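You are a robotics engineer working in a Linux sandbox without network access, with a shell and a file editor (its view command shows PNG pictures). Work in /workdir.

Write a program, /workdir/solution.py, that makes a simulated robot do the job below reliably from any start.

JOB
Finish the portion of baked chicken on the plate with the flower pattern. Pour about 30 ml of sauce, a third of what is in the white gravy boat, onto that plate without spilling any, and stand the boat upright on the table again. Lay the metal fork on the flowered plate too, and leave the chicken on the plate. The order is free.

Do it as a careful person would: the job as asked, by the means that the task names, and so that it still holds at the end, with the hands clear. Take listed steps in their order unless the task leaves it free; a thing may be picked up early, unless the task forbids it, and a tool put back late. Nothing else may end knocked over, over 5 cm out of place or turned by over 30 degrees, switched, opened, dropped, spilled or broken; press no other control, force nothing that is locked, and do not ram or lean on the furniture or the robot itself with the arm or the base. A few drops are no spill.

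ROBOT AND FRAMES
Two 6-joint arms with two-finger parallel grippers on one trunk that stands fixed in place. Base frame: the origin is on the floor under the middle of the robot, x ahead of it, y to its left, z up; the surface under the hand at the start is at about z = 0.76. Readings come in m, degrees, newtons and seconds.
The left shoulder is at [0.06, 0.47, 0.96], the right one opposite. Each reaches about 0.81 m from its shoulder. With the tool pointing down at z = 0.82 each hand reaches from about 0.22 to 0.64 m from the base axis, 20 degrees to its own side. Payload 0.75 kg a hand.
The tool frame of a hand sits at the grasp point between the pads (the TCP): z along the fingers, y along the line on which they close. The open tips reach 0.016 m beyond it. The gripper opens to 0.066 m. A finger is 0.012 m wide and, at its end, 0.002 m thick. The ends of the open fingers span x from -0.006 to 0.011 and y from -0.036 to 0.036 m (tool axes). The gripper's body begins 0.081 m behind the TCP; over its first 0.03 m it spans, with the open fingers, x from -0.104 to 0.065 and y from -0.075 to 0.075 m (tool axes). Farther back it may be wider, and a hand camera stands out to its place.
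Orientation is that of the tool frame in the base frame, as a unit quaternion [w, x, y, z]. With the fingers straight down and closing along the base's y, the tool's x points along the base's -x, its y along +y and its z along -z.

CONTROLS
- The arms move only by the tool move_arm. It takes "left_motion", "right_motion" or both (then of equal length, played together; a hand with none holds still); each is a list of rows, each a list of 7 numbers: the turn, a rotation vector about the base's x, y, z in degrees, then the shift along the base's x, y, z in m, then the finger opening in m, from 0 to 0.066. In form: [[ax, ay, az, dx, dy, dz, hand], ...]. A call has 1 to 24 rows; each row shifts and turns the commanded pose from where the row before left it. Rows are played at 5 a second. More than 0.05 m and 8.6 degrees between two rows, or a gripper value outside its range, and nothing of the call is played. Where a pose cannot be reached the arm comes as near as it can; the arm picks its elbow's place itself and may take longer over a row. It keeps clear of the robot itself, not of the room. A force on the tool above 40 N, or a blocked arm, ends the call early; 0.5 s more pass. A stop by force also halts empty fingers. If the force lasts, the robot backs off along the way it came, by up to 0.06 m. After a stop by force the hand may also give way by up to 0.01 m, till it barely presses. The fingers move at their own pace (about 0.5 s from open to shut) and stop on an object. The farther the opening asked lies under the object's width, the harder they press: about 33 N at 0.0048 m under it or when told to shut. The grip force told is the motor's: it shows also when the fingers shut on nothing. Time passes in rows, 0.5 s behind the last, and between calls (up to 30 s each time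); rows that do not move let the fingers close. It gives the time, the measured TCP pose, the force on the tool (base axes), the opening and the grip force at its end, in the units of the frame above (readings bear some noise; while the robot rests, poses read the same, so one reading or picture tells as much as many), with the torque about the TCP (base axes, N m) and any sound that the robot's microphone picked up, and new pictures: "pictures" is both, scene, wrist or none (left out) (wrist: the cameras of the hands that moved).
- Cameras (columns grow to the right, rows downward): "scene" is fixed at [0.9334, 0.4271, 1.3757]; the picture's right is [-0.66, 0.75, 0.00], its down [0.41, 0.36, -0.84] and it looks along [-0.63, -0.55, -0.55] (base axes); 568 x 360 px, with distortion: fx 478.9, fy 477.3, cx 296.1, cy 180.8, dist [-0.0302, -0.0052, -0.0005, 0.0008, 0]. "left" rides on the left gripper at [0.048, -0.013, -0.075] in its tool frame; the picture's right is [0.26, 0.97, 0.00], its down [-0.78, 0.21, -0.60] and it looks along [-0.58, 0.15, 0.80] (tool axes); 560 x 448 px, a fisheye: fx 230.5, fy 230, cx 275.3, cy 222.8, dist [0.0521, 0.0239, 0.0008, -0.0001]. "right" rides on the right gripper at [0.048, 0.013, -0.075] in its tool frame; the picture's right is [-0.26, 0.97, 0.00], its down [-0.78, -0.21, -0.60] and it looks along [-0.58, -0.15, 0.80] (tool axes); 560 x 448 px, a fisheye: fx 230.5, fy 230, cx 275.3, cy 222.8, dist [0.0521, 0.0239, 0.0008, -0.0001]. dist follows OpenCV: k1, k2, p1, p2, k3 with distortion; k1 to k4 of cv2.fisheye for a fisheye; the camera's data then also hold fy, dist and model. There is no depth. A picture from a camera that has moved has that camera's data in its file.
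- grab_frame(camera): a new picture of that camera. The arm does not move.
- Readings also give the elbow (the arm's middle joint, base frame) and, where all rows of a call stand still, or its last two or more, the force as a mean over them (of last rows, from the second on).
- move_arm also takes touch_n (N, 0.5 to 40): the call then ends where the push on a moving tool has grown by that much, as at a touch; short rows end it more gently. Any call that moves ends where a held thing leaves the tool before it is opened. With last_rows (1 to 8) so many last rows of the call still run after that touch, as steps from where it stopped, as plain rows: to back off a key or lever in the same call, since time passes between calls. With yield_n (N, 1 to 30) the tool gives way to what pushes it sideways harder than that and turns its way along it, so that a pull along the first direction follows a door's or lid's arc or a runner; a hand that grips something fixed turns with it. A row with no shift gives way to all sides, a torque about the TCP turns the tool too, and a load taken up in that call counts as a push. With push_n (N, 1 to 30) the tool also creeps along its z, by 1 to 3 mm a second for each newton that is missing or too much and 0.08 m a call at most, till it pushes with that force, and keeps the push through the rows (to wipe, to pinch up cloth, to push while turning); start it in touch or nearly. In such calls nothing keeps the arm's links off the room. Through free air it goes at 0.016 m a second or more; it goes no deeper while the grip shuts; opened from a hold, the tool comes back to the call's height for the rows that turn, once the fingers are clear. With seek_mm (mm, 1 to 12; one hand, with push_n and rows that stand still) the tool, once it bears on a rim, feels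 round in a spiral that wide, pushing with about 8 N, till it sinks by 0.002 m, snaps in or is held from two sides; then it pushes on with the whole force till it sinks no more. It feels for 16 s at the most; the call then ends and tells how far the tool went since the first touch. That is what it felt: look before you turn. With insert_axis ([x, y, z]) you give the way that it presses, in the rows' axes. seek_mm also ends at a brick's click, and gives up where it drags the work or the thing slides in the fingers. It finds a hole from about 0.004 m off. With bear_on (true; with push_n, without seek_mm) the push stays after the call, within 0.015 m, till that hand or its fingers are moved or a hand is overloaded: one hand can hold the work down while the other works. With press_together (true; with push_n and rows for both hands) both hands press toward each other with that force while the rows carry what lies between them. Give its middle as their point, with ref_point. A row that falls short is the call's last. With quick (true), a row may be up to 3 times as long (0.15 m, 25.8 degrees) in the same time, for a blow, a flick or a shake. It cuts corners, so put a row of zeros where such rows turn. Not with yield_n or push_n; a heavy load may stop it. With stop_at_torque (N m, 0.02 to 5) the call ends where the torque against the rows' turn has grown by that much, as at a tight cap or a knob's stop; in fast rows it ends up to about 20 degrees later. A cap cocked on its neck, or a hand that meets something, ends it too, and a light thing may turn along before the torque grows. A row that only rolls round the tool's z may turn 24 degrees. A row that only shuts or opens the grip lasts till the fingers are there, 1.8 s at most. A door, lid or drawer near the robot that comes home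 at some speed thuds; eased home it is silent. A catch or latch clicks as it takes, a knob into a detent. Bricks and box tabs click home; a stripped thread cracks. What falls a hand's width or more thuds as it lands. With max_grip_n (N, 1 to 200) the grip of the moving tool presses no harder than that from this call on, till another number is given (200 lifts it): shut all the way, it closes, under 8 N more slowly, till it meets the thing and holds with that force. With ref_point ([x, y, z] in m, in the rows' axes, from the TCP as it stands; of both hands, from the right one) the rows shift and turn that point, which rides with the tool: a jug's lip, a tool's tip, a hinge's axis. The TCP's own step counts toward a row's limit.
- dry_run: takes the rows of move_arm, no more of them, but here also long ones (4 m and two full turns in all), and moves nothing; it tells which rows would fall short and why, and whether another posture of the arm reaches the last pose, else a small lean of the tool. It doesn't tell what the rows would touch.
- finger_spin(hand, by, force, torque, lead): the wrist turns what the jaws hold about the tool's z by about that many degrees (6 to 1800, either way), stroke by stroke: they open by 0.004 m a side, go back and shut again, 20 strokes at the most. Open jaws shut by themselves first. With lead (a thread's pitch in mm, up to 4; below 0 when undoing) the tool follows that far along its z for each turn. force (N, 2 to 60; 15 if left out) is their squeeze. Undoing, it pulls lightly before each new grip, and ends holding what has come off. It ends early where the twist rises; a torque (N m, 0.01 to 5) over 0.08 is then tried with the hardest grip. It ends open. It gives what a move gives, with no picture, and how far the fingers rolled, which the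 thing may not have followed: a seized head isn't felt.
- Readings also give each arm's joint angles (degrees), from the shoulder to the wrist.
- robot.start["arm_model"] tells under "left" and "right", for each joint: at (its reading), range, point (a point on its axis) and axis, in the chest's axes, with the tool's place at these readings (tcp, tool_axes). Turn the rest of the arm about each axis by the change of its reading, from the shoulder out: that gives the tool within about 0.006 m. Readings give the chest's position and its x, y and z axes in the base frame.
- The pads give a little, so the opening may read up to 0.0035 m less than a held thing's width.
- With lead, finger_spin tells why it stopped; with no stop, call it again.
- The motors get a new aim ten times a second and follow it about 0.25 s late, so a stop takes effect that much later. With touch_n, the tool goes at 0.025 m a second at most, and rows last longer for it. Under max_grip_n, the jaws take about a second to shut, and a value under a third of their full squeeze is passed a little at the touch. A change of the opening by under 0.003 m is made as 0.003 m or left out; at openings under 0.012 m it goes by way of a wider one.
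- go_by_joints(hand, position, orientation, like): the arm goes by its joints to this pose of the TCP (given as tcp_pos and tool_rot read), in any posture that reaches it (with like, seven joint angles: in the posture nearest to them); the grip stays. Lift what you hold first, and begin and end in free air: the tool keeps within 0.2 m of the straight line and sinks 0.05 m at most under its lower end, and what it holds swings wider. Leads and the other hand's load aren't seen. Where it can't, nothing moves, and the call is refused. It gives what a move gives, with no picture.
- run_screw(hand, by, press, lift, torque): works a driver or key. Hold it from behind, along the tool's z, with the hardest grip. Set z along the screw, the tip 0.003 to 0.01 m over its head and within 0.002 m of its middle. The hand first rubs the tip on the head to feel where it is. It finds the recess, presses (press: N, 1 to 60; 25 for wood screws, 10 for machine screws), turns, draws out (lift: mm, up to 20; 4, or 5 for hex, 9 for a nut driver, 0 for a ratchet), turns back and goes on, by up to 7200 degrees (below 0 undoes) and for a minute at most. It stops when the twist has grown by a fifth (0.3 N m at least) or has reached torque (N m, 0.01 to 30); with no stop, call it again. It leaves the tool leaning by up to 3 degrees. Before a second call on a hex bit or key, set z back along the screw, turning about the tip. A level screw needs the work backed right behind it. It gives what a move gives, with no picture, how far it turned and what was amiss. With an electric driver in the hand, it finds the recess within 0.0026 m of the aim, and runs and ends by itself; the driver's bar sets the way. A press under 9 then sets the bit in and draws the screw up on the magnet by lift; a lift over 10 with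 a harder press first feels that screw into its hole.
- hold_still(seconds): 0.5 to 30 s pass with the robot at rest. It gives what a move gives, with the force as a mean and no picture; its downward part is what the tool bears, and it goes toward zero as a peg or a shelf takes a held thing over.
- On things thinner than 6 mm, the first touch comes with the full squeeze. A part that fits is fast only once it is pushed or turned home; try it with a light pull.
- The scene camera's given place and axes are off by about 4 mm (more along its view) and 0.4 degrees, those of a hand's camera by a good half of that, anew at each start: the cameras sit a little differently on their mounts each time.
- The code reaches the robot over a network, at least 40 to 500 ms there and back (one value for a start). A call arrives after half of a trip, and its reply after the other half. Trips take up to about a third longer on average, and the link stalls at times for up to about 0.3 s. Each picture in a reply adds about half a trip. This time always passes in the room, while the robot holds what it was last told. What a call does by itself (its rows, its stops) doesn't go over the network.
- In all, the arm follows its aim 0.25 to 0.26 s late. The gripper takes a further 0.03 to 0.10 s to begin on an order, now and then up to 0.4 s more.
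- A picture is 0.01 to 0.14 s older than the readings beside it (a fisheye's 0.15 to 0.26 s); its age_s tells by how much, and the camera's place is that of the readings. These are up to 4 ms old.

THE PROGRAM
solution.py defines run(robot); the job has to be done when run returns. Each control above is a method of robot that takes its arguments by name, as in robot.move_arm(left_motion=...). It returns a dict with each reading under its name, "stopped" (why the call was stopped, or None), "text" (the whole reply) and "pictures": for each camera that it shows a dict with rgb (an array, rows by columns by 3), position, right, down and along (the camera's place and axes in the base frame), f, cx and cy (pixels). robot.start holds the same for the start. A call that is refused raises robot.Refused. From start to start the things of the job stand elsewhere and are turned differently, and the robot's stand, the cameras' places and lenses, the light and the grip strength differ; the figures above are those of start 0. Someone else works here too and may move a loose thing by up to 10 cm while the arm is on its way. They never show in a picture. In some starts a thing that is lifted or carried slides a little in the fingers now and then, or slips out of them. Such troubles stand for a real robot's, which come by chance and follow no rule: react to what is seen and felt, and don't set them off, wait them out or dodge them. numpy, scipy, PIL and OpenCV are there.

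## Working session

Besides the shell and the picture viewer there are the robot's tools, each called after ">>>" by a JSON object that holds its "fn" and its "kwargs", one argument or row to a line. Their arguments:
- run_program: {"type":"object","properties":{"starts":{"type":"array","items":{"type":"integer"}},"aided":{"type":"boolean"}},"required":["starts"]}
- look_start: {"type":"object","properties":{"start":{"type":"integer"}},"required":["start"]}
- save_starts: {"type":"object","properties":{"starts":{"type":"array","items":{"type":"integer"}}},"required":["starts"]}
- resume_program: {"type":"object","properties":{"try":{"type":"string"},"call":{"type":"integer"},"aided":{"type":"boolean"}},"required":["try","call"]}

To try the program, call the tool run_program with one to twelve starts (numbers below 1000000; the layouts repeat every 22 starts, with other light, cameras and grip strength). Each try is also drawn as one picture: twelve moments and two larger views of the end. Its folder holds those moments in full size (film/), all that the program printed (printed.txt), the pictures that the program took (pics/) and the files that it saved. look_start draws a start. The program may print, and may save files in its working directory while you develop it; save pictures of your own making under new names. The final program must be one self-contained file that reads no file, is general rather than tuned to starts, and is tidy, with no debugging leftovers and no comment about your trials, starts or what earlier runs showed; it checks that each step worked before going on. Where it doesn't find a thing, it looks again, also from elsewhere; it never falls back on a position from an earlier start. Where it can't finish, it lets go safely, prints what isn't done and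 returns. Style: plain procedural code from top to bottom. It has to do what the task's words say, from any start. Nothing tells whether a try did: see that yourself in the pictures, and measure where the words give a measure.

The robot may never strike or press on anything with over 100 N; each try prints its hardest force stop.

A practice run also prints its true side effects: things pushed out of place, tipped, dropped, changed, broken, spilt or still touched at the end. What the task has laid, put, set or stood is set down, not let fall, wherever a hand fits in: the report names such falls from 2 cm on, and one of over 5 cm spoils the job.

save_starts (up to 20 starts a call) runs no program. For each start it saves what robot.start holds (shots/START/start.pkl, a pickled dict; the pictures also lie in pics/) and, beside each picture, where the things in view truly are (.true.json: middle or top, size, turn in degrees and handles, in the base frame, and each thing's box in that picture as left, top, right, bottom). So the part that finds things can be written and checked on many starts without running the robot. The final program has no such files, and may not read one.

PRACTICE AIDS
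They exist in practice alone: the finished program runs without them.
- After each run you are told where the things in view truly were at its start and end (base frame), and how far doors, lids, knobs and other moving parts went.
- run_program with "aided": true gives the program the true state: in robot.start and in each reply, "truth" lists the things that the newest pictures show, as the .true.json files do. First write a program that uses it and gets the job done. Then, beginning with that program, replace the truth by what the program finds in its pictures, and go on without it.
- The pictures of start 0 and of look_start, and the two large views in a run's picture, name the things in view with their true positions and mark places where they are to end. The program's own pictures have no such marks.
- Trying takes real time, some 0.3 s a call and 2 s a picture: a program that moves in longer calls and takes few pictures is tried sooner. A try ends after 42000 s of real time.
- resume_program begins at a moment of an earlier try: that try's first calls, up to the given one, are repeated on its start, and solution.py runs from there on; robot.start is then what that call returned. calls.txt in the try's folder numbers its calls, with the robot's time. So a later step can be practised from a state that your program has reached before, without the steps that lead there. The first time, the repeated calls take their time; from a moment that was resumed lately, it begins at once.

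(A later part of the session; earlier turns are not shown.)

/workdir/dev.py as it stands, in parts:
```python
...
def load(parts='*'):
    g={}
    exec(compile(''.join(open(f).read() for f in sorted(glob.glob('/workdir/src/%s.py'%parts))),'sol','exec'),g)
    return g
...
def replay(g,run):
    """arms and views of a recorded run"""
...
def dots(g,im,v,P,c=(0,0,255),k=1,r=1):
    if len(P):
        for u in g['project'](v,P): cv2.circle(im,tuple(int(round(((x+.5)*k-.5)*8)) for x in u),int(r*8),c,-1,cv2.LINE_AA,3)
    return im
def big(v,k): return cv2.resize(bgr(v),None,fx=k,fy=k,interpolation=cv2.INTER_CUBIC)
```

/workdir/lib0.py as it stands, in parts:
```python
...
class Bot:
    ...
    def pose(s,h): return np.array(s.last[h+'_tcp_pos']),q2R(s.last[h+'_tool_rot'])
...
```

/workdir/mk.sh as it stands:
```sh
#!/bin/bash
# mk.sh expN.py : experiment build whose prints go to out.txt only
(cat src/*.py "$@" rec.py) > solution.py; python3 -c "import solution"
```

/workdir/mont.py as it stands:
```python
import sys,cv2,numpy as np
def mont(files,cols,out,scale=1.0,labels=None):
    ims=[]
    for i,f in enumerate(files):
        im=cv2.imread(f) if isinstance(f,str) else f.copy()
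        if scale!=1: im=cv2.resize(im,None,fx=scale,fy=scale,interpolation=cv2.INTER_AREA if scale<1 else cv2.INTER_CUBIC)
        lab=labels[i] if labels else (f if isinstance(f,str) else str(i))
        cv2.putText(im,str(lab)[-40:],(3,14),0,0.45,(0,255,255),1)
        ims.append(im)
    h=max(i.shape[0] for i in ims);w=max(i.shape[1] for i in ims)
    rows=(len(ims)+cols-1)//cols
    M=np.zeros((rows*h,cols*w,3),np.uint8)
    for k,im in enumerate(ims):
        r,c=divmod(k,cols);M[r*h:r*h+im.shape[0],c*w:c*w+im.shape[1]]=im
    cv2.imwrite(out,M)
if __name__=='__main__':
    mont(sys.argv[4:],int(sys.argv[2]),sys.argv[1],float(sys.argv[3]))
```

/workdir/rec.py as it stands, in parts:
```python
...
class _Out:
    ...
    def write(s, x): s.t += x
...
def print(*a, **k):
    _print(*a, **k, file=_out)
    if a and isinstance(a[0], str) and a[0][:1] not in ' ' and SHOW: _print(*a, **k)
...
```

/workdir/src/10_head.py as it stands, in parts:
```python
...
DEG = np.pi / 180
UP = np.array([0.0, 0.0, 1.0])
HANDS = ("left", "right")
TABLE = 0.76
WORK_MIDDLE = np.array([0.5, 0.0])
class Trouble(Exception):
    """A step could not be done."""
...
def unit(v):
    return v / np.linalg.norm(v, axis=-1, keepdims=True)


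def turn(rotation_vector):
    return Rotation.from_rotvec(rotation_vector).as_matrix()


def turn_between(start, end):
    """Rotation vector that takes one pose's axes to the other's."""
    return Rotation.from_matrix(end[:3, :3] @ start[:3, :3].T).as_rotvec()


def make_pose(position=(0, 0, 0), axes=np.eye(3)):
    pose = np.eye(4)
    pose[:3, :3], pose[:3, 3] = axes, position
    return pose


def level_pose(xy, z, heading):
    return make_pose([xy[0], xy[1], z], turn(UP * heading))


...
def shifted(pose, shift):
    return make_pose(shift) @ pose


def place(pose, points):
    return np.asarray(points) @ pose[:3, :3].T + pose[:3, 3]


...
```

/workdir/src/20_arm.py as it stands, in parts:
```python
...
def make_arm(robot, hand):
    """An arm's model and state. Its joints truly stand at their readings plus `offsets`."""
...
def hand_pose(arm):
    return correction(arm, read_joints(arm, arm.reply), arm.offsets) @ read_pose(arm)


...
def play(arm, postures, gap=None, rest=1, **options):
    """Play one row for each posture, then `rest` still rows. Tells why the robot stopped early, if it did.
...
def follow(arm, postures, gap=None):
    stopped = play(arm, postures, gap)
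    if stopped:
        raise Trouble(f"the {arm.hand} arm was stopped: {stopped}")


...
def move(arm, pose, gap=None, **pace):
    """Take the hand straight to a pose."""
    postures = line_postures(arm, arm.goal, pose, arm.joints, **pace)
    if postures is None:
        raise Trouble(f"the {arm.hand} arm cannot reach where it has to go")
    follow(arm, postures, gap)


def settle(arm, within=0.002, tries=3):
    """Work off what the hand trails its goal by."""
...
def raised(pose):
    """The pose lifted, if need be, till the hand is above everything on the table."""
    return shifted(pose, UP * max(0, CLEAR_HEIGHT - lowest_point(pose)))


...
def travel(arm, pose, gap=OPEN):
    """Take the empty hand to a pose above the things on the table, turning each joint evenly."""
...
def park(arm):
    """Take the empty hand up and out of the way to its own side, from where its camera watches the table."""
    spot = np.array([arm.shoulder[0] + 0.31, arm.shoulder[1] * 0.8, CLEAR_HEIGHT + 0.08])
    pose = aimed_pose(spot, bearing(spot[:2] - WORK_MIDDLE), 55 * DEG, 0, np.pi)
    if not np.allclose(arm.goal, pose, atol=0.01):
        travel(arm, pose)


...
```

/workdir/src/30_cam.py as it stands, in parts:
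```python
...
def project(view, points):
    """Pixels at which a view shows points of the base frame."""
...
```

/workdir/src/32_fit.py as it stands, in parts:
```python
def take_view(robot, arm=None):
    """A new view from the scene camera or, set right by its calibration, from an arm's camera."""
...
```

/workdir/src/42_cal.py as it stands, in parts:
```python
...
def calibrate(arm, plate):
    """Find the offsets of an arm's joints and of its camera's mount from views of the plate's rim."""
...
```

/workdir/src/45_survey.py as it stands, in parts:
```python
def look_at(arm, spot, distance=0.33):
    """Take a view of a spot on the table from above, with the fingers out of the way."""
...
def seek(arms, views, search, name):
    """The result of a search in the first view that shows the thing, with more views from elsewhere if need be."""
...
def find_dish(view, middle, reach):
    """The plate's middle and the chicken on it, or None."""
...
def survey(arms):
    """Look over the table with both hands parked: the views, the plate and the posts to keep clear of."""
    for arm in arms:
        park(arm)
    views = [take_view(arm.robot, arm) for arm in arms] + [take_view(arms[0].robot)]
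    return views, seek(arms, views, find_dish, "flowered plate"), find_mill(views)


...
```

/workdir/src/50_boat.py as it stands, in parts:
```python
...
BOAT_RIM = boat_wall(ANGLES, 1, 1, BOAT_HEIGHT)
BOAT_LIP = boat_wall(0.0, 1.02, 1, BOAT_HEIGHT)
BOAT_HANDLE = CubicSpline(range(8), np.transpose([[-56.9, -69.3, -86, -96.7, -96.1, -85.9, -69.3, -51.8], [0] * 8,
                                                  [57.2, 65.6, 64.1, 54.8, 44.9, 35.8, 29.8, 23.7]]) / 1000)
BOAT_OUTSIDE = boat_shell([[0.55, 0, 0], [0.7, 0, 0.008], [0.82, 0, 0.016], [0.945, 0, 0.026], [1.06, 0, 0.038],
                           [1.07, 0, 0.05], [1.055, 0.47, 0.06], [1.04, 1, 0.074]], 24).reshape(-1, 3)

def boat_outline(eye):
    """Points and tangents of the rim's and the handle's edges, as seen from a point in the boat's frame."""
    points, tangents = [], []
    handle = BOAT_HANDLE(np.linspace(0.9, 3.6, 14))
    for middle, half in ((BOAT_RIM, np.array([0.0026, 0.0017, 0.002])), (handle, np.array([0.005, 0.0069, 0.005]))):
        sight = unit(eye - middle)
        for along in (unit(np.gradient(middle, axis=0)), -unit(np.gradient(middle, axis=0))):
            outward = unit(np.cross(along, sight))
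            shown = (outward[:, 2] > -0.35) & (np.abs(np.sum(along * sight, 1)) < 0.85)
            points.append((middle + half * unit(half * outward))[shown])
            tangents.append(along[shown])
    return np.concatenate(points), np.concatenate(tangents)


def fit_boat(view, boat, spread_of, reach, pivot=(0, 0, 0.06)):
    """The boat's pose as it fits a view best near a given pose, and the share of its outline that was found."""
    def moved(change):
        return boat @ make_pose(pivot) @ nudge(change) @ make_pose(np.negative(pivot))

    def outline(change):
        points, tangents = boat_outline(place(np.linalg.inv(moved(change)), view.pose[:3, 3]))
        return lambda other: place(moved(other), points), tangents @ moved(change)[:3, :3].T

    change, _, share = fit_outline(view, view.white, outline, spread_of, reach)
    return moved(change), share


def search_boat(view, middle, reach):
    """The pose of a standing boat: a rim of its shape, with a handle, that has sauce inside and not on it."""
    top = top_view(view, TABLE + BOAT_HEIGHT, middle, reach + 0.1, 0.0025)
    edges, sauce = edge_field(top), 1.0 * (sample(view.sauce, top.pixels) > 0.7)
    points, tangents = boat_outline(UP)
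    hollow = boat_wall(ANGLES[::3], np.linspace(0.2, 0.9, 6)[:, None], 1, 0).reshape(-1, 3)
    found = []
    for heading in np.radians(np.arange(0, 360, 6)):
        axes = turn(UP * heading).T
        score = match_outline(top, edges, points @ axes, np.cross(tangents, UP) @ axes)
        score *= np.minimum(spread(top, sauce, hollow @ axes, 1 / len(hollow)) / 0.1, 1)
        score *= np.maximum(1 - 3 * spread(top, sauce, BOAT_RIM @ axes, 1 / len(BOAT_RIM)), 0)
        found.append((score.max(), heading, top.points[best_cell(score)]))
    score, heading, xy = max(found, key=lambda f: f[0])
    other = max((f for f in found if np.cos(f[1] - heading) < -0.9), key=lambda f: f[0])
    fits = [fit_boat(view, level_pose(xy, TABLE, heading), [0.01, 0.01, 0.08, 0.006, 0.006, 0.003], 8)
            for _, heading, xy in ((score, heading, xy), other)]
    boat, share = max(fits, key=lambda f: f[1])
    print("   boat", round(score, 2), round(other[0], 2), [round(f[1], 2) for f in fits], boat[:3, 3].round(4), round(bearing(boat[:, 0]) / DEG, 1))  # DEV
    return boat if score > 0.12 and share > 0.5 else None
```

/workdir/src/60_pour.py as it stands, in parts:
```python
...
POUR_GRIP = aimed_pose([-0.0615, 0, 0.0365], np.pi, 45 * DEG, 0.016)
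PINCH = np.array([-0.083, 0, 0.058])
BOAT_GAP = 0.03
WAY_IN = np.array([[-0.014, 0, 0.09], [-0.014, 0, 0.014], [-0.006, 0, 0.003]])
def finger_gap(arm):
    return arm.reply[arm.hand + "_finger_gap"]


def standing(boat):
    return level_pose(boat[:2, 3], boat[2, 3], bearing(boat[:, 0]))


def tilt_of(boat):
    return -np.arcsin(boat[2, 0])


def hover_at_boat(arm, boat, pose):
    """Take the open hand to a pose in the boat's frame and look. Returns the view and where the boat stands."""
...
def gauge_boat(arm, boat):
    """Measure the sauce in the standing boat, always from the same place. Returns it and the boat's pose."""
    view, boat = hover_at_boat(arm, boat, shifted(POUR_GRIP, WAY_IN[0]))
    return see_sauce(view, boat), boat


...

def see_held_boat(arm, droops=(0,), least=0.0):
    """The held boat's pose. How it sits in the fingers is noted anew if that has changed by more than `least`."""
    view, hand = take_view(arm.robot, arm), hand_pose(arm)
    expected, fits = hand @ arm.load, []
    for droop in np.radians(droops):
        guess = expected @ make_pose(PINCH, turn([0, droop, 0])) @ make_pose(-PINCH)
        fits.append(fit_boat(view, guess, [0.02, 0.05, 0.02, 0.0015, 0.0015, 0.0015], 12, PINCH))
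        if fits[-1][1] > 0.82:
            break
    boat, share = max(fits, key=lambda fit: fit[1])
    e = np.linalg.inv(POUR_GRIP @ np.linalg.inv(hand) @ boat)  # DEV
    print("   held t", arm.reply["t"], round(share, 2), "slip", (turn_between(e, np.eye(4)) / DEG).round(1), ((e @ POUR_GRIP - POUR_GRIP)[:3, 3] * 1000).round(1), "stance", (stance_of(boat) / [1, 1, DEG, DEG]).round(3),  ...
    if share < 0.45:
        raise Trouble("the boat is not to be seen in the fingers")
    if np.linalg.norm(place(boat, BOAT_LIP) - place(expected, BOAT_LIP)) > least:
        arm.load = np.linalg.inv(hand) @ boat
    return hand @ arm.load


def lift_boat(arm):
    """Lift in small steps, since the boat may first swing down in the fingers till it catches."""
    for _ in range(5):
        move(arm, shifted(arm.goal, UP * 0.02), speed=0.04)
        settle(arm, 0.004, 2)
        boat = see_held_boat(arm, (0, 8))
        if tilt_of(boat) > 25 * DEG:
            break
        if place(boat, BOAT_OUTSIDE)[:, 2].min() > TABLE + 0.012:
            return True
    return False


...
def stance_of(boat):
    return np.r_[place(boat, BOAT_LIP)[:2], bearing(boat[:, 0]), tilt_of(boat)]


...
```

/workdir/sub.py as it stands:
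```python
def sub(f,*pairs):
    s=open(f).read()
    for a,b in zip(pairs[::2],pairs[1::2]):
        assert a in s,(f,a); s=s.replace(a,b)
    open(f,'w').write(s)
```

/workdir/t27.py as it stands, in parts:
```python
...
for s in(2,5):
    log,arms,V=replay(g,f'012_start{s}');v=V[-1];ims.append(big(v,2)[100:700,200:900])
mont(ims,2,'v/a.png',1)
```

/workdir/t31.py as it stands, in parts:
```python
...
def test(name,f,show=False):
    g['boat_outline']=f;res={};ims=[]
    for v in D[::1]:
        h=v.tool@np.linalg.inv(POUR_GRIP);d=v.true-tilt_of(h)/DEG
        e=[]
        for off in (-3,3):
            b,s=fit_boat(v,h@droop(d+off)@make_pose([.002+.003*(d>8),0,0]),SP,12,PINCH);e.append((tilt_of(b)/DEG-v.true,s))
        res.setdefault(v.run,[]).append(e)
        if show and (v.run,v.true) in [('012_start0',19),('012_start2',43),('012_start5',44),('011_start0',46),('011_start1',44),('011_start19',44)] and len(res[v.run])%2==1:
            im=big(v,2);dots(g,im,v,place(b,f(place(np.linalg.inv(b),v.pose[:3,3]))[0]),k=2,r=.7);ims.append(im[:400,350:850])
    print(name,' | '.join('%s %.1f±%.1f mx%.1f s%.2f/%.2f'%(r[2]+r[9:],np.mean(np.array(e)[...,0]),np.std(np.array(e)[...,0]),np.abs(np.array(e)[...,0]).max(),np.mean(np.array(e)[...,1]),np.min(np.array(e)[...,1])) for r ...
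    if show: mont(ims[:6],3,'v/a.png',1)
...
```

View /workdir/v/a.png

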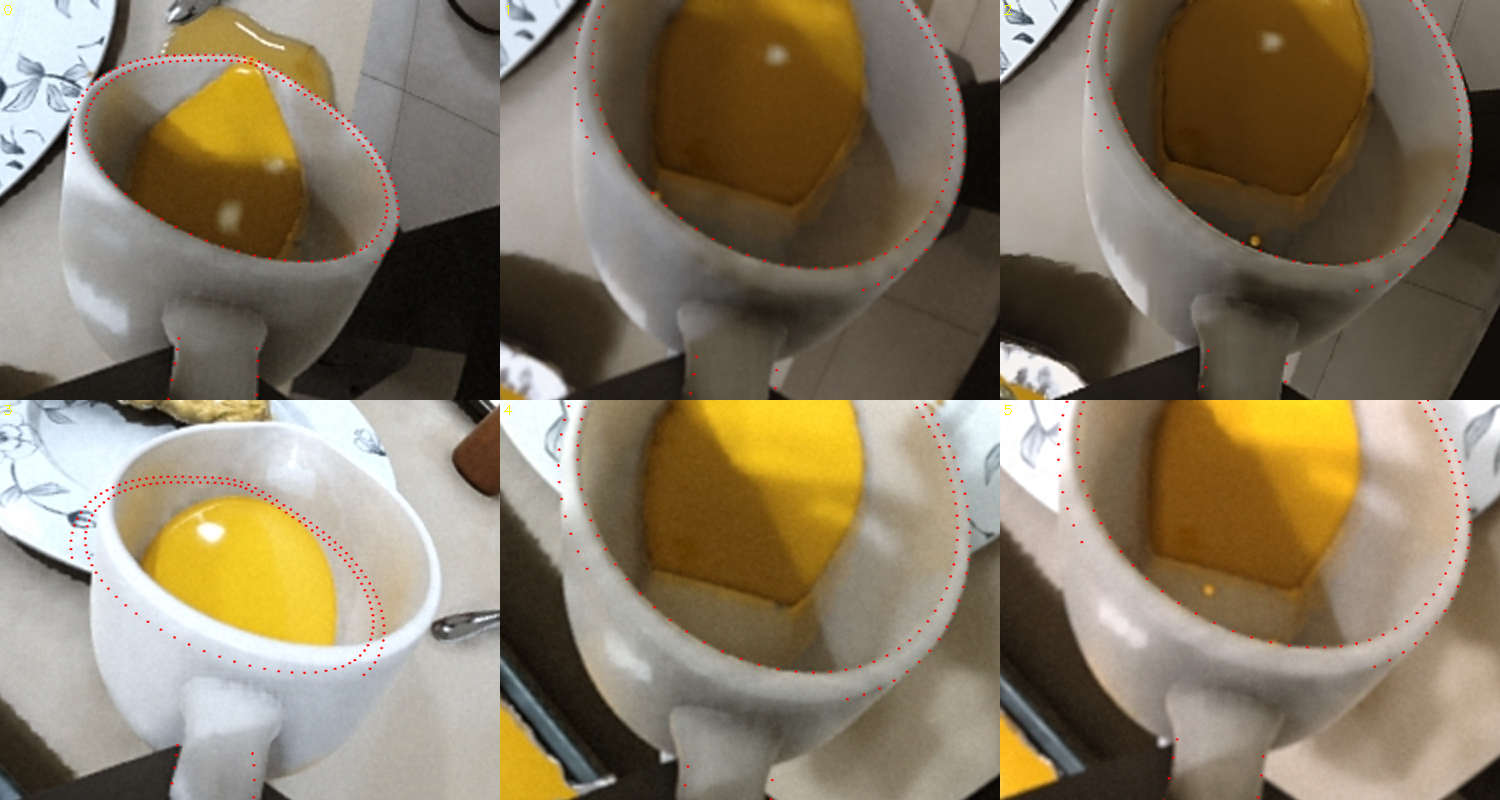

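```bash
cd /workdir; python3 - <<'E'
from sub import sub
s=open('src/50_boat.py').read()
a=s.index('def boat_outline');b=s.index('def fit_boat')
s=s[:a]+'''def boat_outline(eye):
    """Points and tangents of the rim's and the handle's edges, as seen from a point in the boat's frame."""
    points, tangents = [], []
    rim, handle = (BOAT_RIM, [0.0026, 0.0017, 0.002]), (BOAT_HANDLE(np.linspace(0.9, 3.6, 14)), [0.005, 0.0069, 0.005])
    for (middle, half), side in ((rim, 1), (rim, -1), (handle, 1), (handle, -1)):
        sight, along = unit(eye - middle), side * unit(np.gradient(middle, axis=0))
        outward = unit(np.cross(along, sight))
        offsets = half * unit(half * outward)
        if middle is BOAT_RIM and side < 0:
            shaded = outward[:, 2] < 0.3
            outward[shaded] = unit(unit(np.cross(along, UP)) + 0.3 * UP)[shaded]
            offsets[shaded] = half * outward[shaded]
        shown = (outward[:, 2] > -0.35) & (np.abs(np.sum(along * sight, 1)) < 0.95)
        points.append((middle + offsets)[shown])
        tangents.append(along[shown])
    return np.concatenate(points), np.concatenate(tangents)


'''+s[b:]
open('src/50_boat.py','w').write(s)
s=open('src/60_pour.py').read()
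a=s.index('def see_held_boat');b=s.index('def lift_boat')
s=s[:a]+'''def drooped(boat, angle):
    return boat @ make_pose(PINCH, turn([0, angle, 0])) @ make_pose(-PINCH)


def find_held_boat(view, expected):
    """Fit the boat where it is expected in the fingers and, failing that, where it may have slid to."""
    best = fit_boat(view, expected, [0.02, 0.05, 0.02, 0.002, 0.0015, 0.002], 12, PINCH)
    for droop in np.radians([0, 6, -6, 12, -12, 18, -18, 24]):
        if best[1] > 0.76:
            break
        other = fit_boat(view, drooped(expected, droop), [0.06, 0.06, 0.04, 0.004, 0.002, 0.004], 24, PINCH)
        if other[1] > best[1] + 0.06:
            best = other
    return best


def see_held_boat(arm, least=0.0):
    """The held boat's pose. How it sits in the fingers is noted anew if that has changed by more than `least`."""
    view, hand = take_view(arm.robot, arm), hand_pose(arm)
    expected = hand @ arm.load
    boat, share = find_held_boat(view, expected)
    e = np.linalg.inv(boat) @ hand  # DEV
    print("   held t", arm.reply["t"], round(share, 2), "slip", (turn_between(e, POUR_GRIP) / DEG).round(1), ((e - POUR_GRIP)[:3, 3] * 1000).round(1), "stance", (stance_of(boat) / [1, 1, DEG, DEG]).round(3), "low", round(place(boat, BOAT_OUTSIDE)[:, 2].min() - TABLE, 4), "gap", finger_gap(arm), arm.reply[arm.hand + "_grasp_force"], "true", arm.robot.truth.get("gravy boat", {}).get("tilt"))  # DEV
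    if share < 0.5:
        raise Trouble("the boat is not to be seen in the fingers")
    if np.linalg.norm(place(boat, BOAT_LIP) - place(expected, BOAT_LIP)) > least:
        arm.load = np.linalg.inv(hand) @ boat
    return hand @ arm.load


'''+s[b:]
s=s.replace('BOAT_GAP = 0.03','BOAT_GAP = 0.025')
open('src/60_pour.py','w').write(s)
E
cat > exp9.py <<'E'
def run(robot):
    arms = [make_arm(robot, h) for h in HANDS]
    arm = arms[0]
    views, dish, posts = survey(arms)
    calibrate(arm, dish.middle); park(arm)
    views, dish, posts = survey(arms)
    boat = seek(arms, views, search_boat, 'boat')
    robot.tag = 'boat'
    view = look_at(arm, (boat[:3, 3] + dish.middle) / 2)
    boat, dish = search_boat(view, boat[:3, 3], 0.15), find_dish(view, dish.middle, 0.12)
    travel(arm, raised(boat @ shifted(POUR_GRIP, WAY_IN[0])), BOAT_GAP)
    for force in (8, 16):
        robot.tag = 'boat'
        volume, boat = gauge_boat(arm, boat)
        print('FORCE', force, 'vol', volume)
        for offset in WAY_IN[1:]:
            boat = hover_at_boat(arm, boat, shifted(POUR_GRIP, offset))[1]
        move(arm, boat @ POUR_GRIP, speed=0.03)
        settle(arm, 0.0012, 5)
        robot.tag = 'held'
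        play(arm, [], gap=0.0, rest=6, max_grip_n=force)
        arm.load = np.linalg.inv(hand_pose(arm)) @ boat
        rest = standing(see_held_boat(arm))
        start, lead = arm.goal, arm.lead
        way = [[0.007, 0, 0.017], [0.017, 0, 0.033], [0.028, 0, 0.047]]
        for p in way:
            move(arm, shifted(start, rest[:3, :3] @ p), speed=0.025)
            settle(arm, 0.003, 2)
            arm.load = drooped(arm.load, 7 * DEG)
            see_held_boat(arm)
        play(arm, [], gap=0.0, rest=3, max_grip_n=200)
        see_held_boat(arm)
        move(arm, shifted(arm.goal, UP * 0.025), speed=0.03)
        settle(arm, 0.003, 2)
        for k in range(4):
            see_held_boat(arm)
            arm.reply = robot.hold_still(seconds=4)
        see_held_boat(arm)
        play(arm, [], gap=0.0, rest=1, max_grip_n=16)
        for p in way[::-1] + [[0, 0, 0]]:
            move(arm, shifted(start, rest[:3, :3] @ p), speed=0.025)
            if p[0] == 0: arm.lead = lead; follow(arm, [arm.joints])
            if p is not way[-1]: arm.load = drooped(arm.load, -7 * DEG)
            boat = standing(see_held_boat(arm))
        play(arm, [], gap=BOAT_GAP, rest=2, max_grip_n=200)
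        move(arm, shifted(arm.goal, rest[:3, :3] @ WAY_IN[1]), speed=0.06)
    park(arm)
E
./mk.sh exp9.py; cat > t32.py <<'E'
from dev import *
g=load();globals().update(g)
log,arms,V=replay(g,'012_start0');W=[v for v in V if v.tag=='held' and v.hand=='left'][2:]
load_=np.linalg.inv(POUR_GRIP)
for v in W:
    b,s=find_held_boat(v,v.e['tool']@load_);load_=np.linalg.inv(v.e['tool'])@b;e=np.linalg.inv(load_)
    print(round(s,2),round(tilt_of(b)/DEG,1),v.truth['gravy boat']['tilt'],(turn_between(e, POUR_GRIP) / DEG).round(1), ((e - POUR_GRIP)[:3, 3] * 1000).round(1))
for s in (0,2,5):
  log,arms,V=replay(g,f'012_start{s}')
  for v in V:
    if v.tag in('survey',) or v.tag=='boat' and v.pose[2,3]>1: search_boat(v,WORK_MIDDLE,.35)
E
python3 t32.py | sed 's/np.float64//g'
```

```text
0.92 -0.1 0 [ 1.  -0.1 -0.7] [-2.4 -1.1 -0.6]
0.92 0.4 1 [ 2.   0.2 -1.2] [-2.4 -1.9 -0.5]
0.92 24.1 24 [ 4.3 12.2 -2.6] [-3.7 -3.5  3.9]
0.72 17.3 20 [-4.2 18.3 -5.8] [-5.5  0.6  0.5]
0.77 16.1 19 [-3.8 16.5 -4.3] [-5.9  1.7  0.2]
0.94 16.9 17 [ 2.3 14.2  2.8] [-5.5 -0.2 -0.6]
0.95 3.4 4 [1.3 4.  1.2] [-6.1 -0.  -2.5]
0.91 0.9 1 [ 1.4  1.9 -0. ] [-5.6 -1.3 -2.4]
   boat 0.83 0.61 [(0.95), (0.83)] [0.3447 0.1124 0.7601] -88.9
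   boat 0.31 0.3 [(0.41), (0.45)] [0.6815 0.4508 0.7625] -67.4
   boat 0.6 0.52 [(0.98), (0.49)] [0.3436 0.1063 0.7589] -91.0
   boat 0.63 0.46 [(0.89), (0.56)] [0.3422 0.1159 0.7621] -88.9
   boat 0.77 0.61 [(0.93), (0.65)] [0.3412 0.1537 0.7597] -91.3
   boat 0.25 0.21 [(0.59), (0.55)] [0.463  0.2867 0.7579] -105.5
   boat 0.46 0.41 [(0.91), (0.8)] [0.3466 0.1643 0.7593] -91.9
   boat 0.58 0.43 [(0.69), (0.39)] [0.3387 0.1544 0.7618] -91.3
   boat 0.83 0.61 [(0.74), (0.56)] [0.3947 0.1519 0.7593] -90.8
   boat 0.37 0.31 [(0.36), (0.54)] [0.4737 0.2841 0.7619] 35.5
   boat 0.39 0.39 [(0.46), (0.41)] [0.693  0.0047 0.7621] -175.7
   boat 0.57 0.44 [(0.48), (0.24)] [0.3901 0.1525 0.7612] -90.3
```

```bash
cd /workdir; grep -h "boat \|near" runs/012_start5/out.txt | sed 's/np.float64//g'; cat > t33.py <<'E'
from dev import *
g=load();globals().update(g)
ims=[]
for s in (2,5):
  log,arms,V=replay(g,f'012_start{s}')
  for v in V:
    if v.tag=='boat' and v.pose[2,3]>1 and v.hand=='left':
        t=v.truth['gravy boat'];c=np.array(t['centre']);b0=level_pose(c[:2],TABLE,(t['yaw']+180)*DEG) if 'yaw' in t else None
        b,sh=fit_boat(v,b0,[.01,.01,.08,.006,.006,.003],8);print(sh,t)
        u=project(v,b[:3,3]+UP*.05).astype(int);im=big(v,4);dots(g,im,v,place(b,boat_outline(place(np.linalg.inv(b),v.pose[:3,3]))[0]),k=4,r=.8)
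        x,y=max(0,u[0]*4-300),max(0,u[1]*4-250);ims.append(im[y:y+500,x:x+600]);break
mont(ims,2,'v/a.png',1)
E
python3 t33.py | cut -c1-300
```

```text
   boat 0.83 0.63 [(0.88), (0.66)] [0.3946 0.1518 0.7595] -90.7
   boat 0.57 0.44 [(0.66), (0.3)] [0.3881 0.1533 0.762 ] -91.9
   near 0.91 [ 3.2  1.5 -0. ] [-0.2 -0.1  1.3]
   near 0.89 [1.  1.2 1.3] [-0.  -0.2 -0.1]
   near 0.83 [-0.3 -0.2 -0.8] [-0.1 -0.1 -0.8]
   near 0.9 [-0.8 -1.1 -2. ] [-0.   0.   0.2]
0.7310344827586207 {'name': 'gravy boat', 'centre': [0.34, 0.165, 0.797], 'size': [0.2, 0.093, 0.075], 'yaw': 90.0, 'tilt': 0, 'foot_top_z': [0.76, 0.835], 'handles': [[0.34, 0.261, 0.809]]}
0.5038167938931297 {'name': 'gravy boat', 'centre': [0.39, 0.165, 0.797], 'size': [0.2, 0.093, 0.075], 'yaw': 90.0, 'tilt': 0, 'foot_top_z': [0.76, 0.835], 'handles': [[0.39, 0.261, 0.809]]}
```

View /workdir/v/a.png

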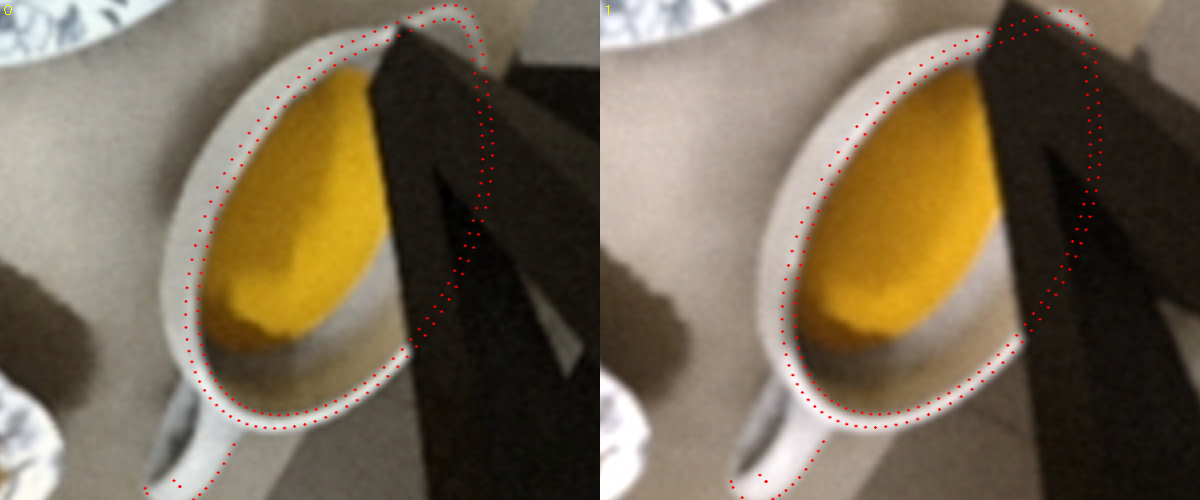

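```bash
cd /workdir; python3 - <<'E'
from sub import sub
sub('src/50_boat.py','score > 0.12 and share > 0.5','score > 0.4 and share > 0.62','outward[:, 2] > -0.35','outward[:, 2] > -0.25')
sub('exp9.py','''    view = look_at(arm, (boat[:3, 3] + dish.middle) / 2)
    boat, dish = search_boat(view, boat[:3, 3], 0.15), find_dish(view, dish.middle, 0.12)
''','''    view = look_at(arm, boat[:3, 3])
    boat = search_boat(view, boat[:3, 3], 0.15)
''')
E
./mk.sh exp9.py
```

```text
(no output)
```

>>> {"fn": "run_program", "kwargs": {
  "starts": [0,2,19],
  "aided": true
}}

```text
start 0: the program ran to its end; ended at 191 s after 121 calls; force stops 0; side effects: none; picture: runs/013_start0/film.png
truly, at the start (base frame, m): gravy boat middle [0.34, 0.115, 0.797], turned 90.0 degrees; flowered plate middle [0.54, 0.0, 0.771], turned 90.0 degrees; table top [0.58, 0.15, 0.76], turned 90.0 degrees; dinner fork middle [0.328, -0.112, 0.768], turned -123.0 degrees; pepper mill middle [0.41, -0.245, 0.85], turned 90.0 degrees; salt shaker middle [0.32, -0.25, 0.804], turned 90.0 degrees; tumbler middle [0.54, -0.27, 0.806], turned 90.0 degrees; lump of baked cheese with spinach middle [0.431, 0.276, 0.769]; baked cheese curd middle [0.46, 0.292, 0.768]; spinach clump middle [0.438, 0.327, 0.768]; baked chicken thigh middle [0.589, -0.027, 0.789]; dinner plate middle [0.43, -0.45, 0.779], turned 90.0 degrees; dinner plate middle [0.43, -0.45, 0.772], turned 90.0 degrees; tumbler middle [0.655, -0.26, 0.806], turned 90.0 degrees; baked cheese curd middle [0.508, 0.298, 0.767]; spinach clump middle [0.526, 0.334, 0.769]
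truly, at the end (base frame, m): gravy boat middle [0.348, 0.113, 0.797], turned 90.0 degrees; flowered plate middle [0.54, 0.0, 0.771], turned 90.0 degrees; table top [0.58, 0.15, 0.76], turned 90.0 degrees; dinner fork middle [0.328, -0.112, 0.768], turned -123.0 degrees; pepper mill middle [0.41, -0.245, 0.85], turned 90.0 degrees; salt shaker middle [0.32, -0.25, 0.804], turned 90.0 degrees; spinach clump middle [0.438, 0.327, 0.768]; dinner plate middle [0.43, -0.45, 0.779], turned 90.0 degrees; dinner plate middle [0.43, -0.45, 0.772], turned 90.0 degrees; lump of baked cheese with spinach middle [0.431, 0.276, 0.769]; baked chicken thigh middle [0.5, 0.395, 0.776]; baked cheese curd middle [0.46, 0.292, 0.768]; baked cheese curd middle [0.508, 0.298, 0.767]; lid middle [0.36, 0.61, 0.821], turned 94.0 degrees; tumbler middle [0.54, -0.27, 0.806], turned 90.0 degrees; spinach clump middle [0.556, 0.359, 0.772]

start 2: the program ran to its end; ended at 186 s after 120 calls; force stops 0; side effects: none; picture: runs/013_start2/film.png
truly, at the start (base frame, m): gravy boat middle [0.34, 0.165, 0.797], turned 90.0 degrees; flowered plate middle [0.54, 0.05, 0.771], turned 90.0 degrees; table top [0.58, 0.2, 0.76], turned 90.0 degrees; dinner fork middle [0.355, -0.054, 0.768], turned 92.0 degrees; pepper mill middle [0.41, -0.195, 0.85], turned 90.0 degrees; salt shaker middle [0.32, -0.2, 0.804], turned 90.0 degrees; tumbler middle [0.54, -0.22, 0.806], turned 90.0 degrees; lump of baked cheese with spinach middle [0.431, 0.326, 0.769]; baked chicken thigh middle [0.589, 0.023, 0.789]; baked cheese curd middle [0.46, 0.342, 0.768]; spinach clump middle [0.438, 0.377, 0.768]; baked cheese curd middle [0.508, 0.348, 0.767]; dinner plate middle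 [0.43, -0.4, 0.779], turned 90.0 degrees; dinner plate middle [0.43, -0.4, 0.772], turned 90.0 degrees; tumbler middle [0.655, -0.21, 0.806], turned 90.0 degrees; spinach clump middle [0.526, 0.384, 0.769]
truly, at the end (base frame, m): gravy boat middle [0.348, 0.158, 0.797], turned 90.0 degrees; flowered plate middle [0.54, 0.05, 0.771], turned 90.0 degrees; table top [0.58, 0.2, 0.76], turned 90.0 degrees; dinner fork middle [0.355, -0.054, 0.768], turned 92.0 degrees; pepper mill middle [0.41, -0.195, 0.85], turned 90.0 degrees; dinner plate middle [0.43, -0.4, 0.779], turned 90.0 degrees; spinach clump middle [0.438, 0.377, 0.768]; lump of baked cheese with spinach middle [0.431, 0.326, 0.769]; dinner plate middle [0.43, -0.4, 0.772], turned 90.0 degrees; lump of baked cheese with spinach middle [0.441, 0.447, 0.767]; baked cheese curd middle [0.46, 0.342, 0.768]; baked chicken thigh middle [0.5, 0.445, 0.776]; salt shaker middle [0.32, -0.2, 0.804], turned 90.0 degrees; baked cheese curd middle [0.508, 0.348, 0.767]; spinach clump middle [0.526, 0.384, 0.769]; spinach clump middle [0.556, 0.409, 0.772]

start 19: the program ran to its end; ended at 192 s after 119 calls; force stops 0; side effects: spilled 3 ml, and the words allow no drop; something was spilt; picture: runs/013_start19/film.png
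truly, at the start (base frame, m): gravy boat middle [0.34, 0.115, 0.797], turned 90.0 degrees; flowered plate middle [0.54, 0.0, 0.771], turned 90.0 degrees; table top [0.58, 0.15, 0.76], turned 90.0 degrees; dinner fork middle [0.361, -0.105, 0.768], turned 91.0 degrees; pepper mill middle [0.41, -0.245, 0.85], turned 90.0 degrees; salt shaker middle [0.32, -0.25, 0.804], turned 90.0 degrees; lump of baked cheese with spinach middle [0.431, 0.276, 0.769]; baked cheese curd middle [0.46, 0.292, 0.768]; spinach clump middle [0.438, 0.327, 0.768]; baked cheese curd middle [0.508, 0.298, 0.767]; spinach clump middle [0.526, 0.334, 0.769]; baked chicken thigh middle [0.582, 0.271, 0.776]; lump of baked cheese with spinach middle [0.441, 0.397, 0.767]; tumbler middle [0.54, -0.27, 0.806], turned 90.0 degrees; baked chicken thigh middle [0.5, 0.395, 0.776]; foil-lined baking pan middle [0.598, 0.301, 0.788], turned -10.0 degrees
truly, at the end (base frame, m): gravy boat middle [0.338, 0.11, 0.797], turned 90.0 degrees; flowered plate middle [0.54, 0.0, 0.771], turned 90.0 degrees; table top [0.58, 0.15, 0.76], turned 90.0 degrees; dinner fork middle [0.361, -0.105, 0.768], turned 91.0 degrees; pepper mill middle [0.41, -0.245, 0.85], turned 90.0 degrees; salt shaker middle [0.32, -0.25, 0.804], turned 90.0 degrees; spinach clump middle [0.438, 0.327, 0.768]; lump of baked cheese with spinach middle [0.441, 0.397, 0.767]; dinner plate middle [0.43, -0.45, 0.779], turned 90.0 degrees; lump of baked cheese with spinach middle [0.431, 0.276, 0.769]; dinner plate middle [0.43, -0.45, 0.772], turned 90.0 degrees; baked chicken thigh middle [0.5, 0.395, 0.776]; baked cheese curd middle [0.46, 0.292, 0.768]; baked cheese curd middle [0.508, 0.298, 0.767]; spinach clump middle [0.526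, 0.334, 0.769]; lid middle [0.36, 0.61, 0.821], turned 94.0 degrees
```

```bash
cd /workdir; for s in 0 2 19; do echo == $s; grep -h "held\|FORCE\|rror\|Troub" runs/013_start$s/out.txt | sed 's/stance \[[^]]* \([^ ]*\) *\]/tilt \1/; s/  */ /g' | cut -c1-150; done
```

```text
== 0
FORCE 8 vol 89.5727405061147
 held t 64.5 0.9 slip [ 1.4 -0.2 -0.7] [-2.3 -1.7 -1. ] tilt -0.113 low 0.0021 gap 0.0086 7.6 true 0
 held t 67.7 0.94 slip [ 1.4 7.7 -1.1] [-2.7 -0.5 -1. ] tilt 7.659 low 0.0035 gap 0.0086 7.6 true 8
 held t 69.8 0.95 slip [ 0. 15.2 -0.9] [-2.6 -1.2 -1.6] tilt low 0.0045 gap 0.0086 7.3 true 15
 held t 71.8 0.95 slip [ 0.2 22.1 -1. ] [-2.5 -1. -1.5] tilt 22.351 low 0.0049 gap 0.0084 6.5 true 22
 held t 73.5 0.91 slip [-0. 22.4 -0.1] [-2.7 0.4 -1.4] tilt 22.632 low 0.0048 gap 0.0084 6.4 true 23
 held t 76.9 0.91 slip [ 0.2 36. 1.4] [-1.8 2.5 -0.2] tilt 36.211 low 0.0104 gap 0.0084 6.6 true 37
 held t 82.0 0.88 slip [ 0.2 37.6 1.4] [-1.6 2.5 -0.7] tilt 37.639 low 0.0103 gap 0.0084 6.2 true 38
 held t 87.0 0.9 slip [ 0.2 37.6 1.5] [-1.5 2.5 -0.7] tilt 37.612 low 0.0116 gap 0.0084 7.1 true 38
 held t 92.1 0.86 slip [ 0.2 37.6 1.5] [-1.5 2.6 -0.7] tilt 37.455 low 0.0125 gap 0.0084 6.9 true 38
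 held t 97.1 0.9 slip [ 0.2 37.7 1.6] [-1.5 2.6 -0.7] tilt 37.519 low 0.0129 gap 0.0084 6.3 true 38
 held t 100.3 0.88 slip [ 0.3 37.7 1.6] [-1.5 2.7 -0.7] tilt 36.041 low 0.006 gap 0.008 24.1 true 37
 held t 102.4 0.89 slip [-0.5 36. 1. ] [-1.9 3.3 -0.8] tilt 33.158 low 0.0055 gap 0.0082 25.0 true 34
 held t 104.5 0.9 slip [-0.6 23.9 2.4] [-3.2 4.1 -1.5] tilt 21.454 low 0.0041 gap 0.0084 16.5 true 22
 held t 107.7 0.86 slip [0.9 3.9 2.7] [-3.7 1.5 -2.7] tilt 3.085 low 0.003 gap 0.008 15.5 true 4
FORCE 16 vol 90.41549364606055
 held t 130.8 0.91 slip [ 1.5 -0.1 0. ] [-2.6 -1.8 -2.1] tilt 0.023 low 0.0021 gap 0.0082 16.2 true 0
 held t 134.0 0.92 slip [2.5 1.2 0.2] [-2.7 -0.9 -2.1] tilt 1.829 low 0.0169 gap 0.0082 16.3 true 3
 held t 136.1 0.88 slip [ 3.1 1.3 -0.4] [-2.5 -1.9 -2.3] tilt 1.954 low 0.0305 gap 0.0082 16.8 true 3
 held t 140.4 0.91 slip [2.7 1.4 0.2] [-2.6 -1. -2.2] tilt 1.216 low 0.0497 gap 0.0082 16.5 true 3
 held t 142.1 0.9 slip [2.3 1.3 0.4] [-2.7 -0.8 -2. ] tilt 0.816 low 0.0509 gap 0.008 32.6 true 2
 held t 145.5 0.89 slip [ 2.9 1.4 -0.7] [-2.5 -2.3 -2.2] tilt low 0.0733 gap 0.008 33.4 true 2
 held t 150.6 0.87 slip [ 3. 1.3 -0.7] [-2.5 -2.3 -2.3] tilt low 0.0759 gap 0.008 33.4 true 2
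 held t 155.6 0.84 slip [ 3. 1.4 -0.7] [-2.4 -2.3 -2.3] tilt low 0.078 gap 0.008 32.9 true 2
 held t 160.7 0.91 slip [ 2.9 1.4 -0.6] [-2.5 -2.2 -2.3] tilt 0.804 low 0.0795 gap 0.008 32.6 true 2
 held t 165.8 0.91 slip [2.3 1.5 0.4] [-2.7 -0.7 -2.1] tilt 0.875 low 0.0803 gap 0.008 33.1 true 2
 held t 169.5 0.95 slip [1.7 1.4 1.5] [-3. 0.9 -1.7] tilt -0.477 low 0.0717 gap 0.008 17.6 true 4
 held t 171.6 0.9 slip [1.8 1.3 1.5] [-3.1 0.9 -1.6] tilt -0.612 low 0.0578 gap 0.008 17.6 true 4
 held t 173.7 0.9 slip [1.7 1.3 1.5] [-3.1 1. -1.6] tilt -0.539 low 0.0415 gap 0.008 17.5 true 4
 held t 176.9 0.95 slip [2.2 1.5 0.7] [-2.9 -0.1 -1.8] tilt 1.448 low 0.0036 gap 0.008 17.1 true 3
== 2
FORCE 8 vol 89.83342262143641
 held t 68.6 0.95 slip [ 0.6 -0.5 0.2] [-2.7 0.4 -0.2] tilt -0.394 low 0.0022 gap 0.0085 8.8 true 0
 held t 71.7 0.88 slip [ 0.8 7.1 -0.6] [-3.1 0.2 -0.6] tilt 7.328 low 0.0037 gap 0.0089 9.2 true 8
 held t 73.7 0.94 slip [ 0.1 14.8 -1.1] [-3.1 -1.1 -1.3] tilt 14.798 low 0.0045 gap 0.0085 8.5 true 15
 held t 75.7 0.95 slip [ 0.1 22.4 0. ] [-3.3 0.6 -1.2] tilt 22.281 low 0.0047 gap 0.0084 8.5 true 23
 held t 77.2 0.96 slip [-0. 22.7 -0.1] [-3.4 0.7 -1.1] tilt 22.599 low 0.0045 gap 0.0084 8.1 true 23
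 held t 81.5 0.93 slip [ 0.3 36.2 1.8] [-2.8 3.1 0.1] tilt 36.023 low 0.0107 gap 0.0084 7.9 true 37
 held t 86.6 0.91 slip [ 0.3 36.7 1.7] [-2.5 2.9 -0.2] tilt 36.525 low 0.0106 gap 0.0083 8.1 true 37
 held t 91.6 0.88 slip [ 0.3 36.7 1.8] [-2.7 3. -0.1] tilt 36.424 low 0.0111 gap 0.0083 8.1 true 37
 held t 96.6 0.89 slip [ 0.3 36.7 1.7] [-2.5 3. -0.2] tilt 36.448 low 0.0115 gap 0.0083 8.0 true 37
 held t 101.6 0.9 slip [ 0.3 36.8 1.8] [-2.6 3.1 -0.1] tilt 36.464 low 0.0119 gap 0.0083 7.5 true 37
 held t 104.7 0.87 slip [ 0.1 36.7 1.7] [-2.7 3.1 -0.1] tilt 35.068 low 0.0053 gap 0.0081 24.0 true 36
 held t 107.2 0.89 slip [-0.9 33.4 0.5] [-3.2 3.3 -0.3] tilt 30.597 low 0.005 gap 0.0084 16.4 true 31
 held t 109.2 0.9 slip [ 0.1 20.2 0.1] [-3.4 0.7 -1.7] tilt 18.388 low 0.0043 gap 0.0083 16.2 true 19
 held t 112.4 0.92 slip [ 2. 2.9 -0.2] [-3. -2.1 -3. ] tilt low 0.0025 gap 0.0081 15.6 true 3
FORCE 16 vol 90.67617576138298
 held t 129.6 0.94 slip [-0.4 -0.6 0.1] [-3. 1.2 0.1] tilt low 0.0022 gap 0.0084 15.8 true 0
 held t 132.7 0.89 slip [1.4 0.1 0.4] [-2.9 1. -0.1] tilt 0.422 low 0.0162 gap 0.0085 16.7 true 2
 held t 135.9 0.9 slip [ 1.6 -0. 0.6] [-2.9 1.2 -0.1] tilt 0.234 low 0.0349 gap 0.0085 15.8 true 2
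 held t 138.0 0.87 slip [1.6 0. 0.6] [-2.9 1.2 -0.1] tilt 0.155 low 0.048 gap 0.0085 15.7 true 2
 held t 139.6 0.85 slip [ 1.9 0.3 -0.3] [-2.7 -0.1 -0.5] tilt low 0.0488 gap 0.0083 33.1 true 2
 held t 141.8 0.91 slip [ 1.9 0.2 -0.2] [-2.8 -0. -0.3] tilt 0.684 low 0.0718 gap 0.0083 33.1 true 2
 held t 146.8 0.93 slip [ 1.9 0.2 -0.2] [-2.7 0. -0.4] tilt 0.491 low 0.0742 gap 0.0083 33.7 true 2
 held t 151.8 0.91 slip [1.5 0.1 0.3] [-2.9 0.8 -0.1] tilt low 0.075 gap 0.0083 32.8 true 2
 held t 156.9 0.87 slip [1.3 0.2 0.5] [-2.9 1. -0.2] tilt 0.398 low 0.076 gap 0.0083 33.2 true 2
 held t 161.8 0.93 slip [ 1.8 0.3 -0.2] [-2.8 0. -0.3] tilt 0.456 low 0.0767 gap 0.0083 32.7 true 2
 held t 165.4 0.91 slip [ 1.9 0.5 -0.3] [-2.8 -0.2 -0.3] tilt -0.051 low 0.0643 gap 0.0084 17.1 true 4
 held t 167.4 0.87 slip [ 2.1 0.4 -0.3] [-2.8 -0.2 -0.4] tilt -0.166 low 0.051 gap 0.0084 16.9 true 4
 held t 169.5 0.88 slip [ 2.2 0.3 -0.3] [-2.8 -0.2 -0.4] tilt -0.068 low 0.0341 gap 0.0084 18.0 true 4
 held t 172.6 0.92 slip [ 2.1 -0.2 -1. ] [-2.8 -1.5 -0.6] tilt 0.004 low 0.0028 gap 0.0084 17.6 true 2
== 19
FORCE 8 vol 90.41549364606054
 held t 64.2 0.95 slip [ 0.4 -0.5 -0.2] [-3. 0.8 -1.3] tilt -0.152 low 0.0014 gap 0.0083 9.2 true 0
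 held t 68.7 0.96 slip [0. 9.1 0. ] [-3.3 0.7 -1.9] tilt 9.015 low 0.0025 gap 0.0083 9.4 true 9
 held t 70.8 0.96 slip [ 0.5 17. -1.1] [-3.1 -1. -2.2] tilt 16.596 low 0.0035 gap 0.0083 9.2 true 17
 held t 73.0 0.93 slip [ 0.3 23.3 -1.1] [-2.9 -0.9 -1.4] tilt 23.151 low 0.0042 gap 0.0083 9.3 true 23
 held t 74.8 0.95 slip [-0. 23.7 -0.2] [-3.2 0.6 -1.2] tilt 23.567 low 0.004 gap 0.0083 9.0 true 24
 held t 78.3 0.92 slip [ 0.1 36.2 -1. ] [-1.8 -0.7 -0.3] tilt 36.136 low 0.0108 gap 0.0083 9.9 true 37
 held t 83.5 0.94 slip [ 0.1 36.5 -1.1] [-1.6 -0.8 -0.5] tilt low 0.0123 gap 0.0083 8.6 true 37
 held t 88.7 0.93 slip [ 0.1 36.5 -1.1] [-1.6 -0.8 -0.5] tilt 36.316 low 0.0135 gap 0.0083 8.9 true 36
 held t 93.9 0.9 slip [ 0.1 36.5 -1.1] [-1.5 -0.9 -0.5] tilt 36.241 low 0.0146 gap 0.0083 9.3 true 36
 held t 99.0 0.92 slip [ 0.1 36.5 -1.1] [-1.6 -0.9 -0.5] tilt 36.193 low 0.0156 gap 0.0083 9.5 true 36
 held t 102.3 0.94 slip [ 0.1 36.5 -1.1] [-1.7 -0.9 -0.5] tilt 34.895 low 0.0056 gap 0.008 25.0 true 35
 held t 104.5 0.9 slip [-0. 35.6 -1.4] [-1.7 -0.9 -0.6] tilt 32.546 low 0.005 gap 0.008 24.2 true 33
 held t 106.7 0.92 slip [ 0.4 24.5 -1.1] [-2.6 -1.2 -1.6] tilt 21.681 low 0.004 gap 0.0083 16.7 true 22
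 held t 110.0 0.89 slip [ 1.5 2.6 -0.9] [-2.9 -2. -3. ] tilt 2.259 low 0.0021 gap 0.008 15.6 true 2
FORCE 16 vol 88.890681820819
 held t 132.9 0.94 slip [ 1.8 -0.3 -1. ] [-2.7 -1.9 -2.3] tilt -0.039 low 0.0013 gap 0.008 17.0 true 0
 held t 136.3 0.95 slip [ 2.5 0.8 -1.6] [-2.3 -2.3 -2.5] tilt 1.265 low 0.0161 gap 0.008 16.4 true 2
 held t 138.5 0.88 slip [ 2.4 0.9 -1.6] [-2.3 -2.1 -2.5] tilt 1.246 low 0.0307 gap 0.008 16.1 true 1
 held t 140.7 0.94 slip [ 2.4 0.9 -1.7] [-2.4 -2.3 -2.4] tilt 1.465 low 0.0442 gap 0.008 16.9 true 2
 held t 142.5 0.95 slip [ 2.3 0.9 -1.7] [-2.4 -2.2 -2.4] tilt 1.443 low 0.0447 gap 0.008 32.9 true 2
 held t 147.2 0.94 slip [ 2.3 0.9 -1.7] [-2.4 -2.2 -2.4] tilt low 0.074 gap 0.008 33.3 true 1
 held t 152.3 0.89 slip [ 2.2 1.2 -1.6] [-2.3 -2.1 -2.5] tilt 1.076 low 0.0743 gap 0.0077 33.1 true 1
 held t 157.5 0.92 slip [ 2. 1. -1.5] [-2.5 -2. -2.4] tilt 0.897 low 0.0755 gap 0.0077 33.6 true 1
 held t 162.7 0.9 slip [ 2. 1.1 -1.5] [-2.4 -2. -2.5] tilt 0.925 low 0.0761 gap 0.0077 32.9 true 1
 held t 167.9 0.91 slip [ 2. 1.1 -1.6] [-2.5 -2.1 -2.4] tilt 0.797 low 0.077 gap 0.0077 32.8 true 1
 held t 171.3 0.91 slip [ 2.1 1.2 -1.5] [-2.5 -2. -2.5] tilt -0.189 low 0.0669 gap 0.008 17.1 true 2
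 held t 173.5 0.92 slip [ 2.3 1.1 -1.6] [-2.4 -2.3 -2.6] tilt -0.152 low 0.053 gap 0.008 17.6 true 2
 held t 175.7 0.91 slip [ 2.1 1.1 -1.4] [-2.5 -1.9 -2.5] tilt -0.278 low 0.0366 gap 0.008 17.2 true 2
 held t 179.0 0.97 slip [ 2.1 1.1 -1.4] [-2.5 -1.9 -2.5] tilt 1.514 low 0.0019 gap 0.008 17.8 true 2
```

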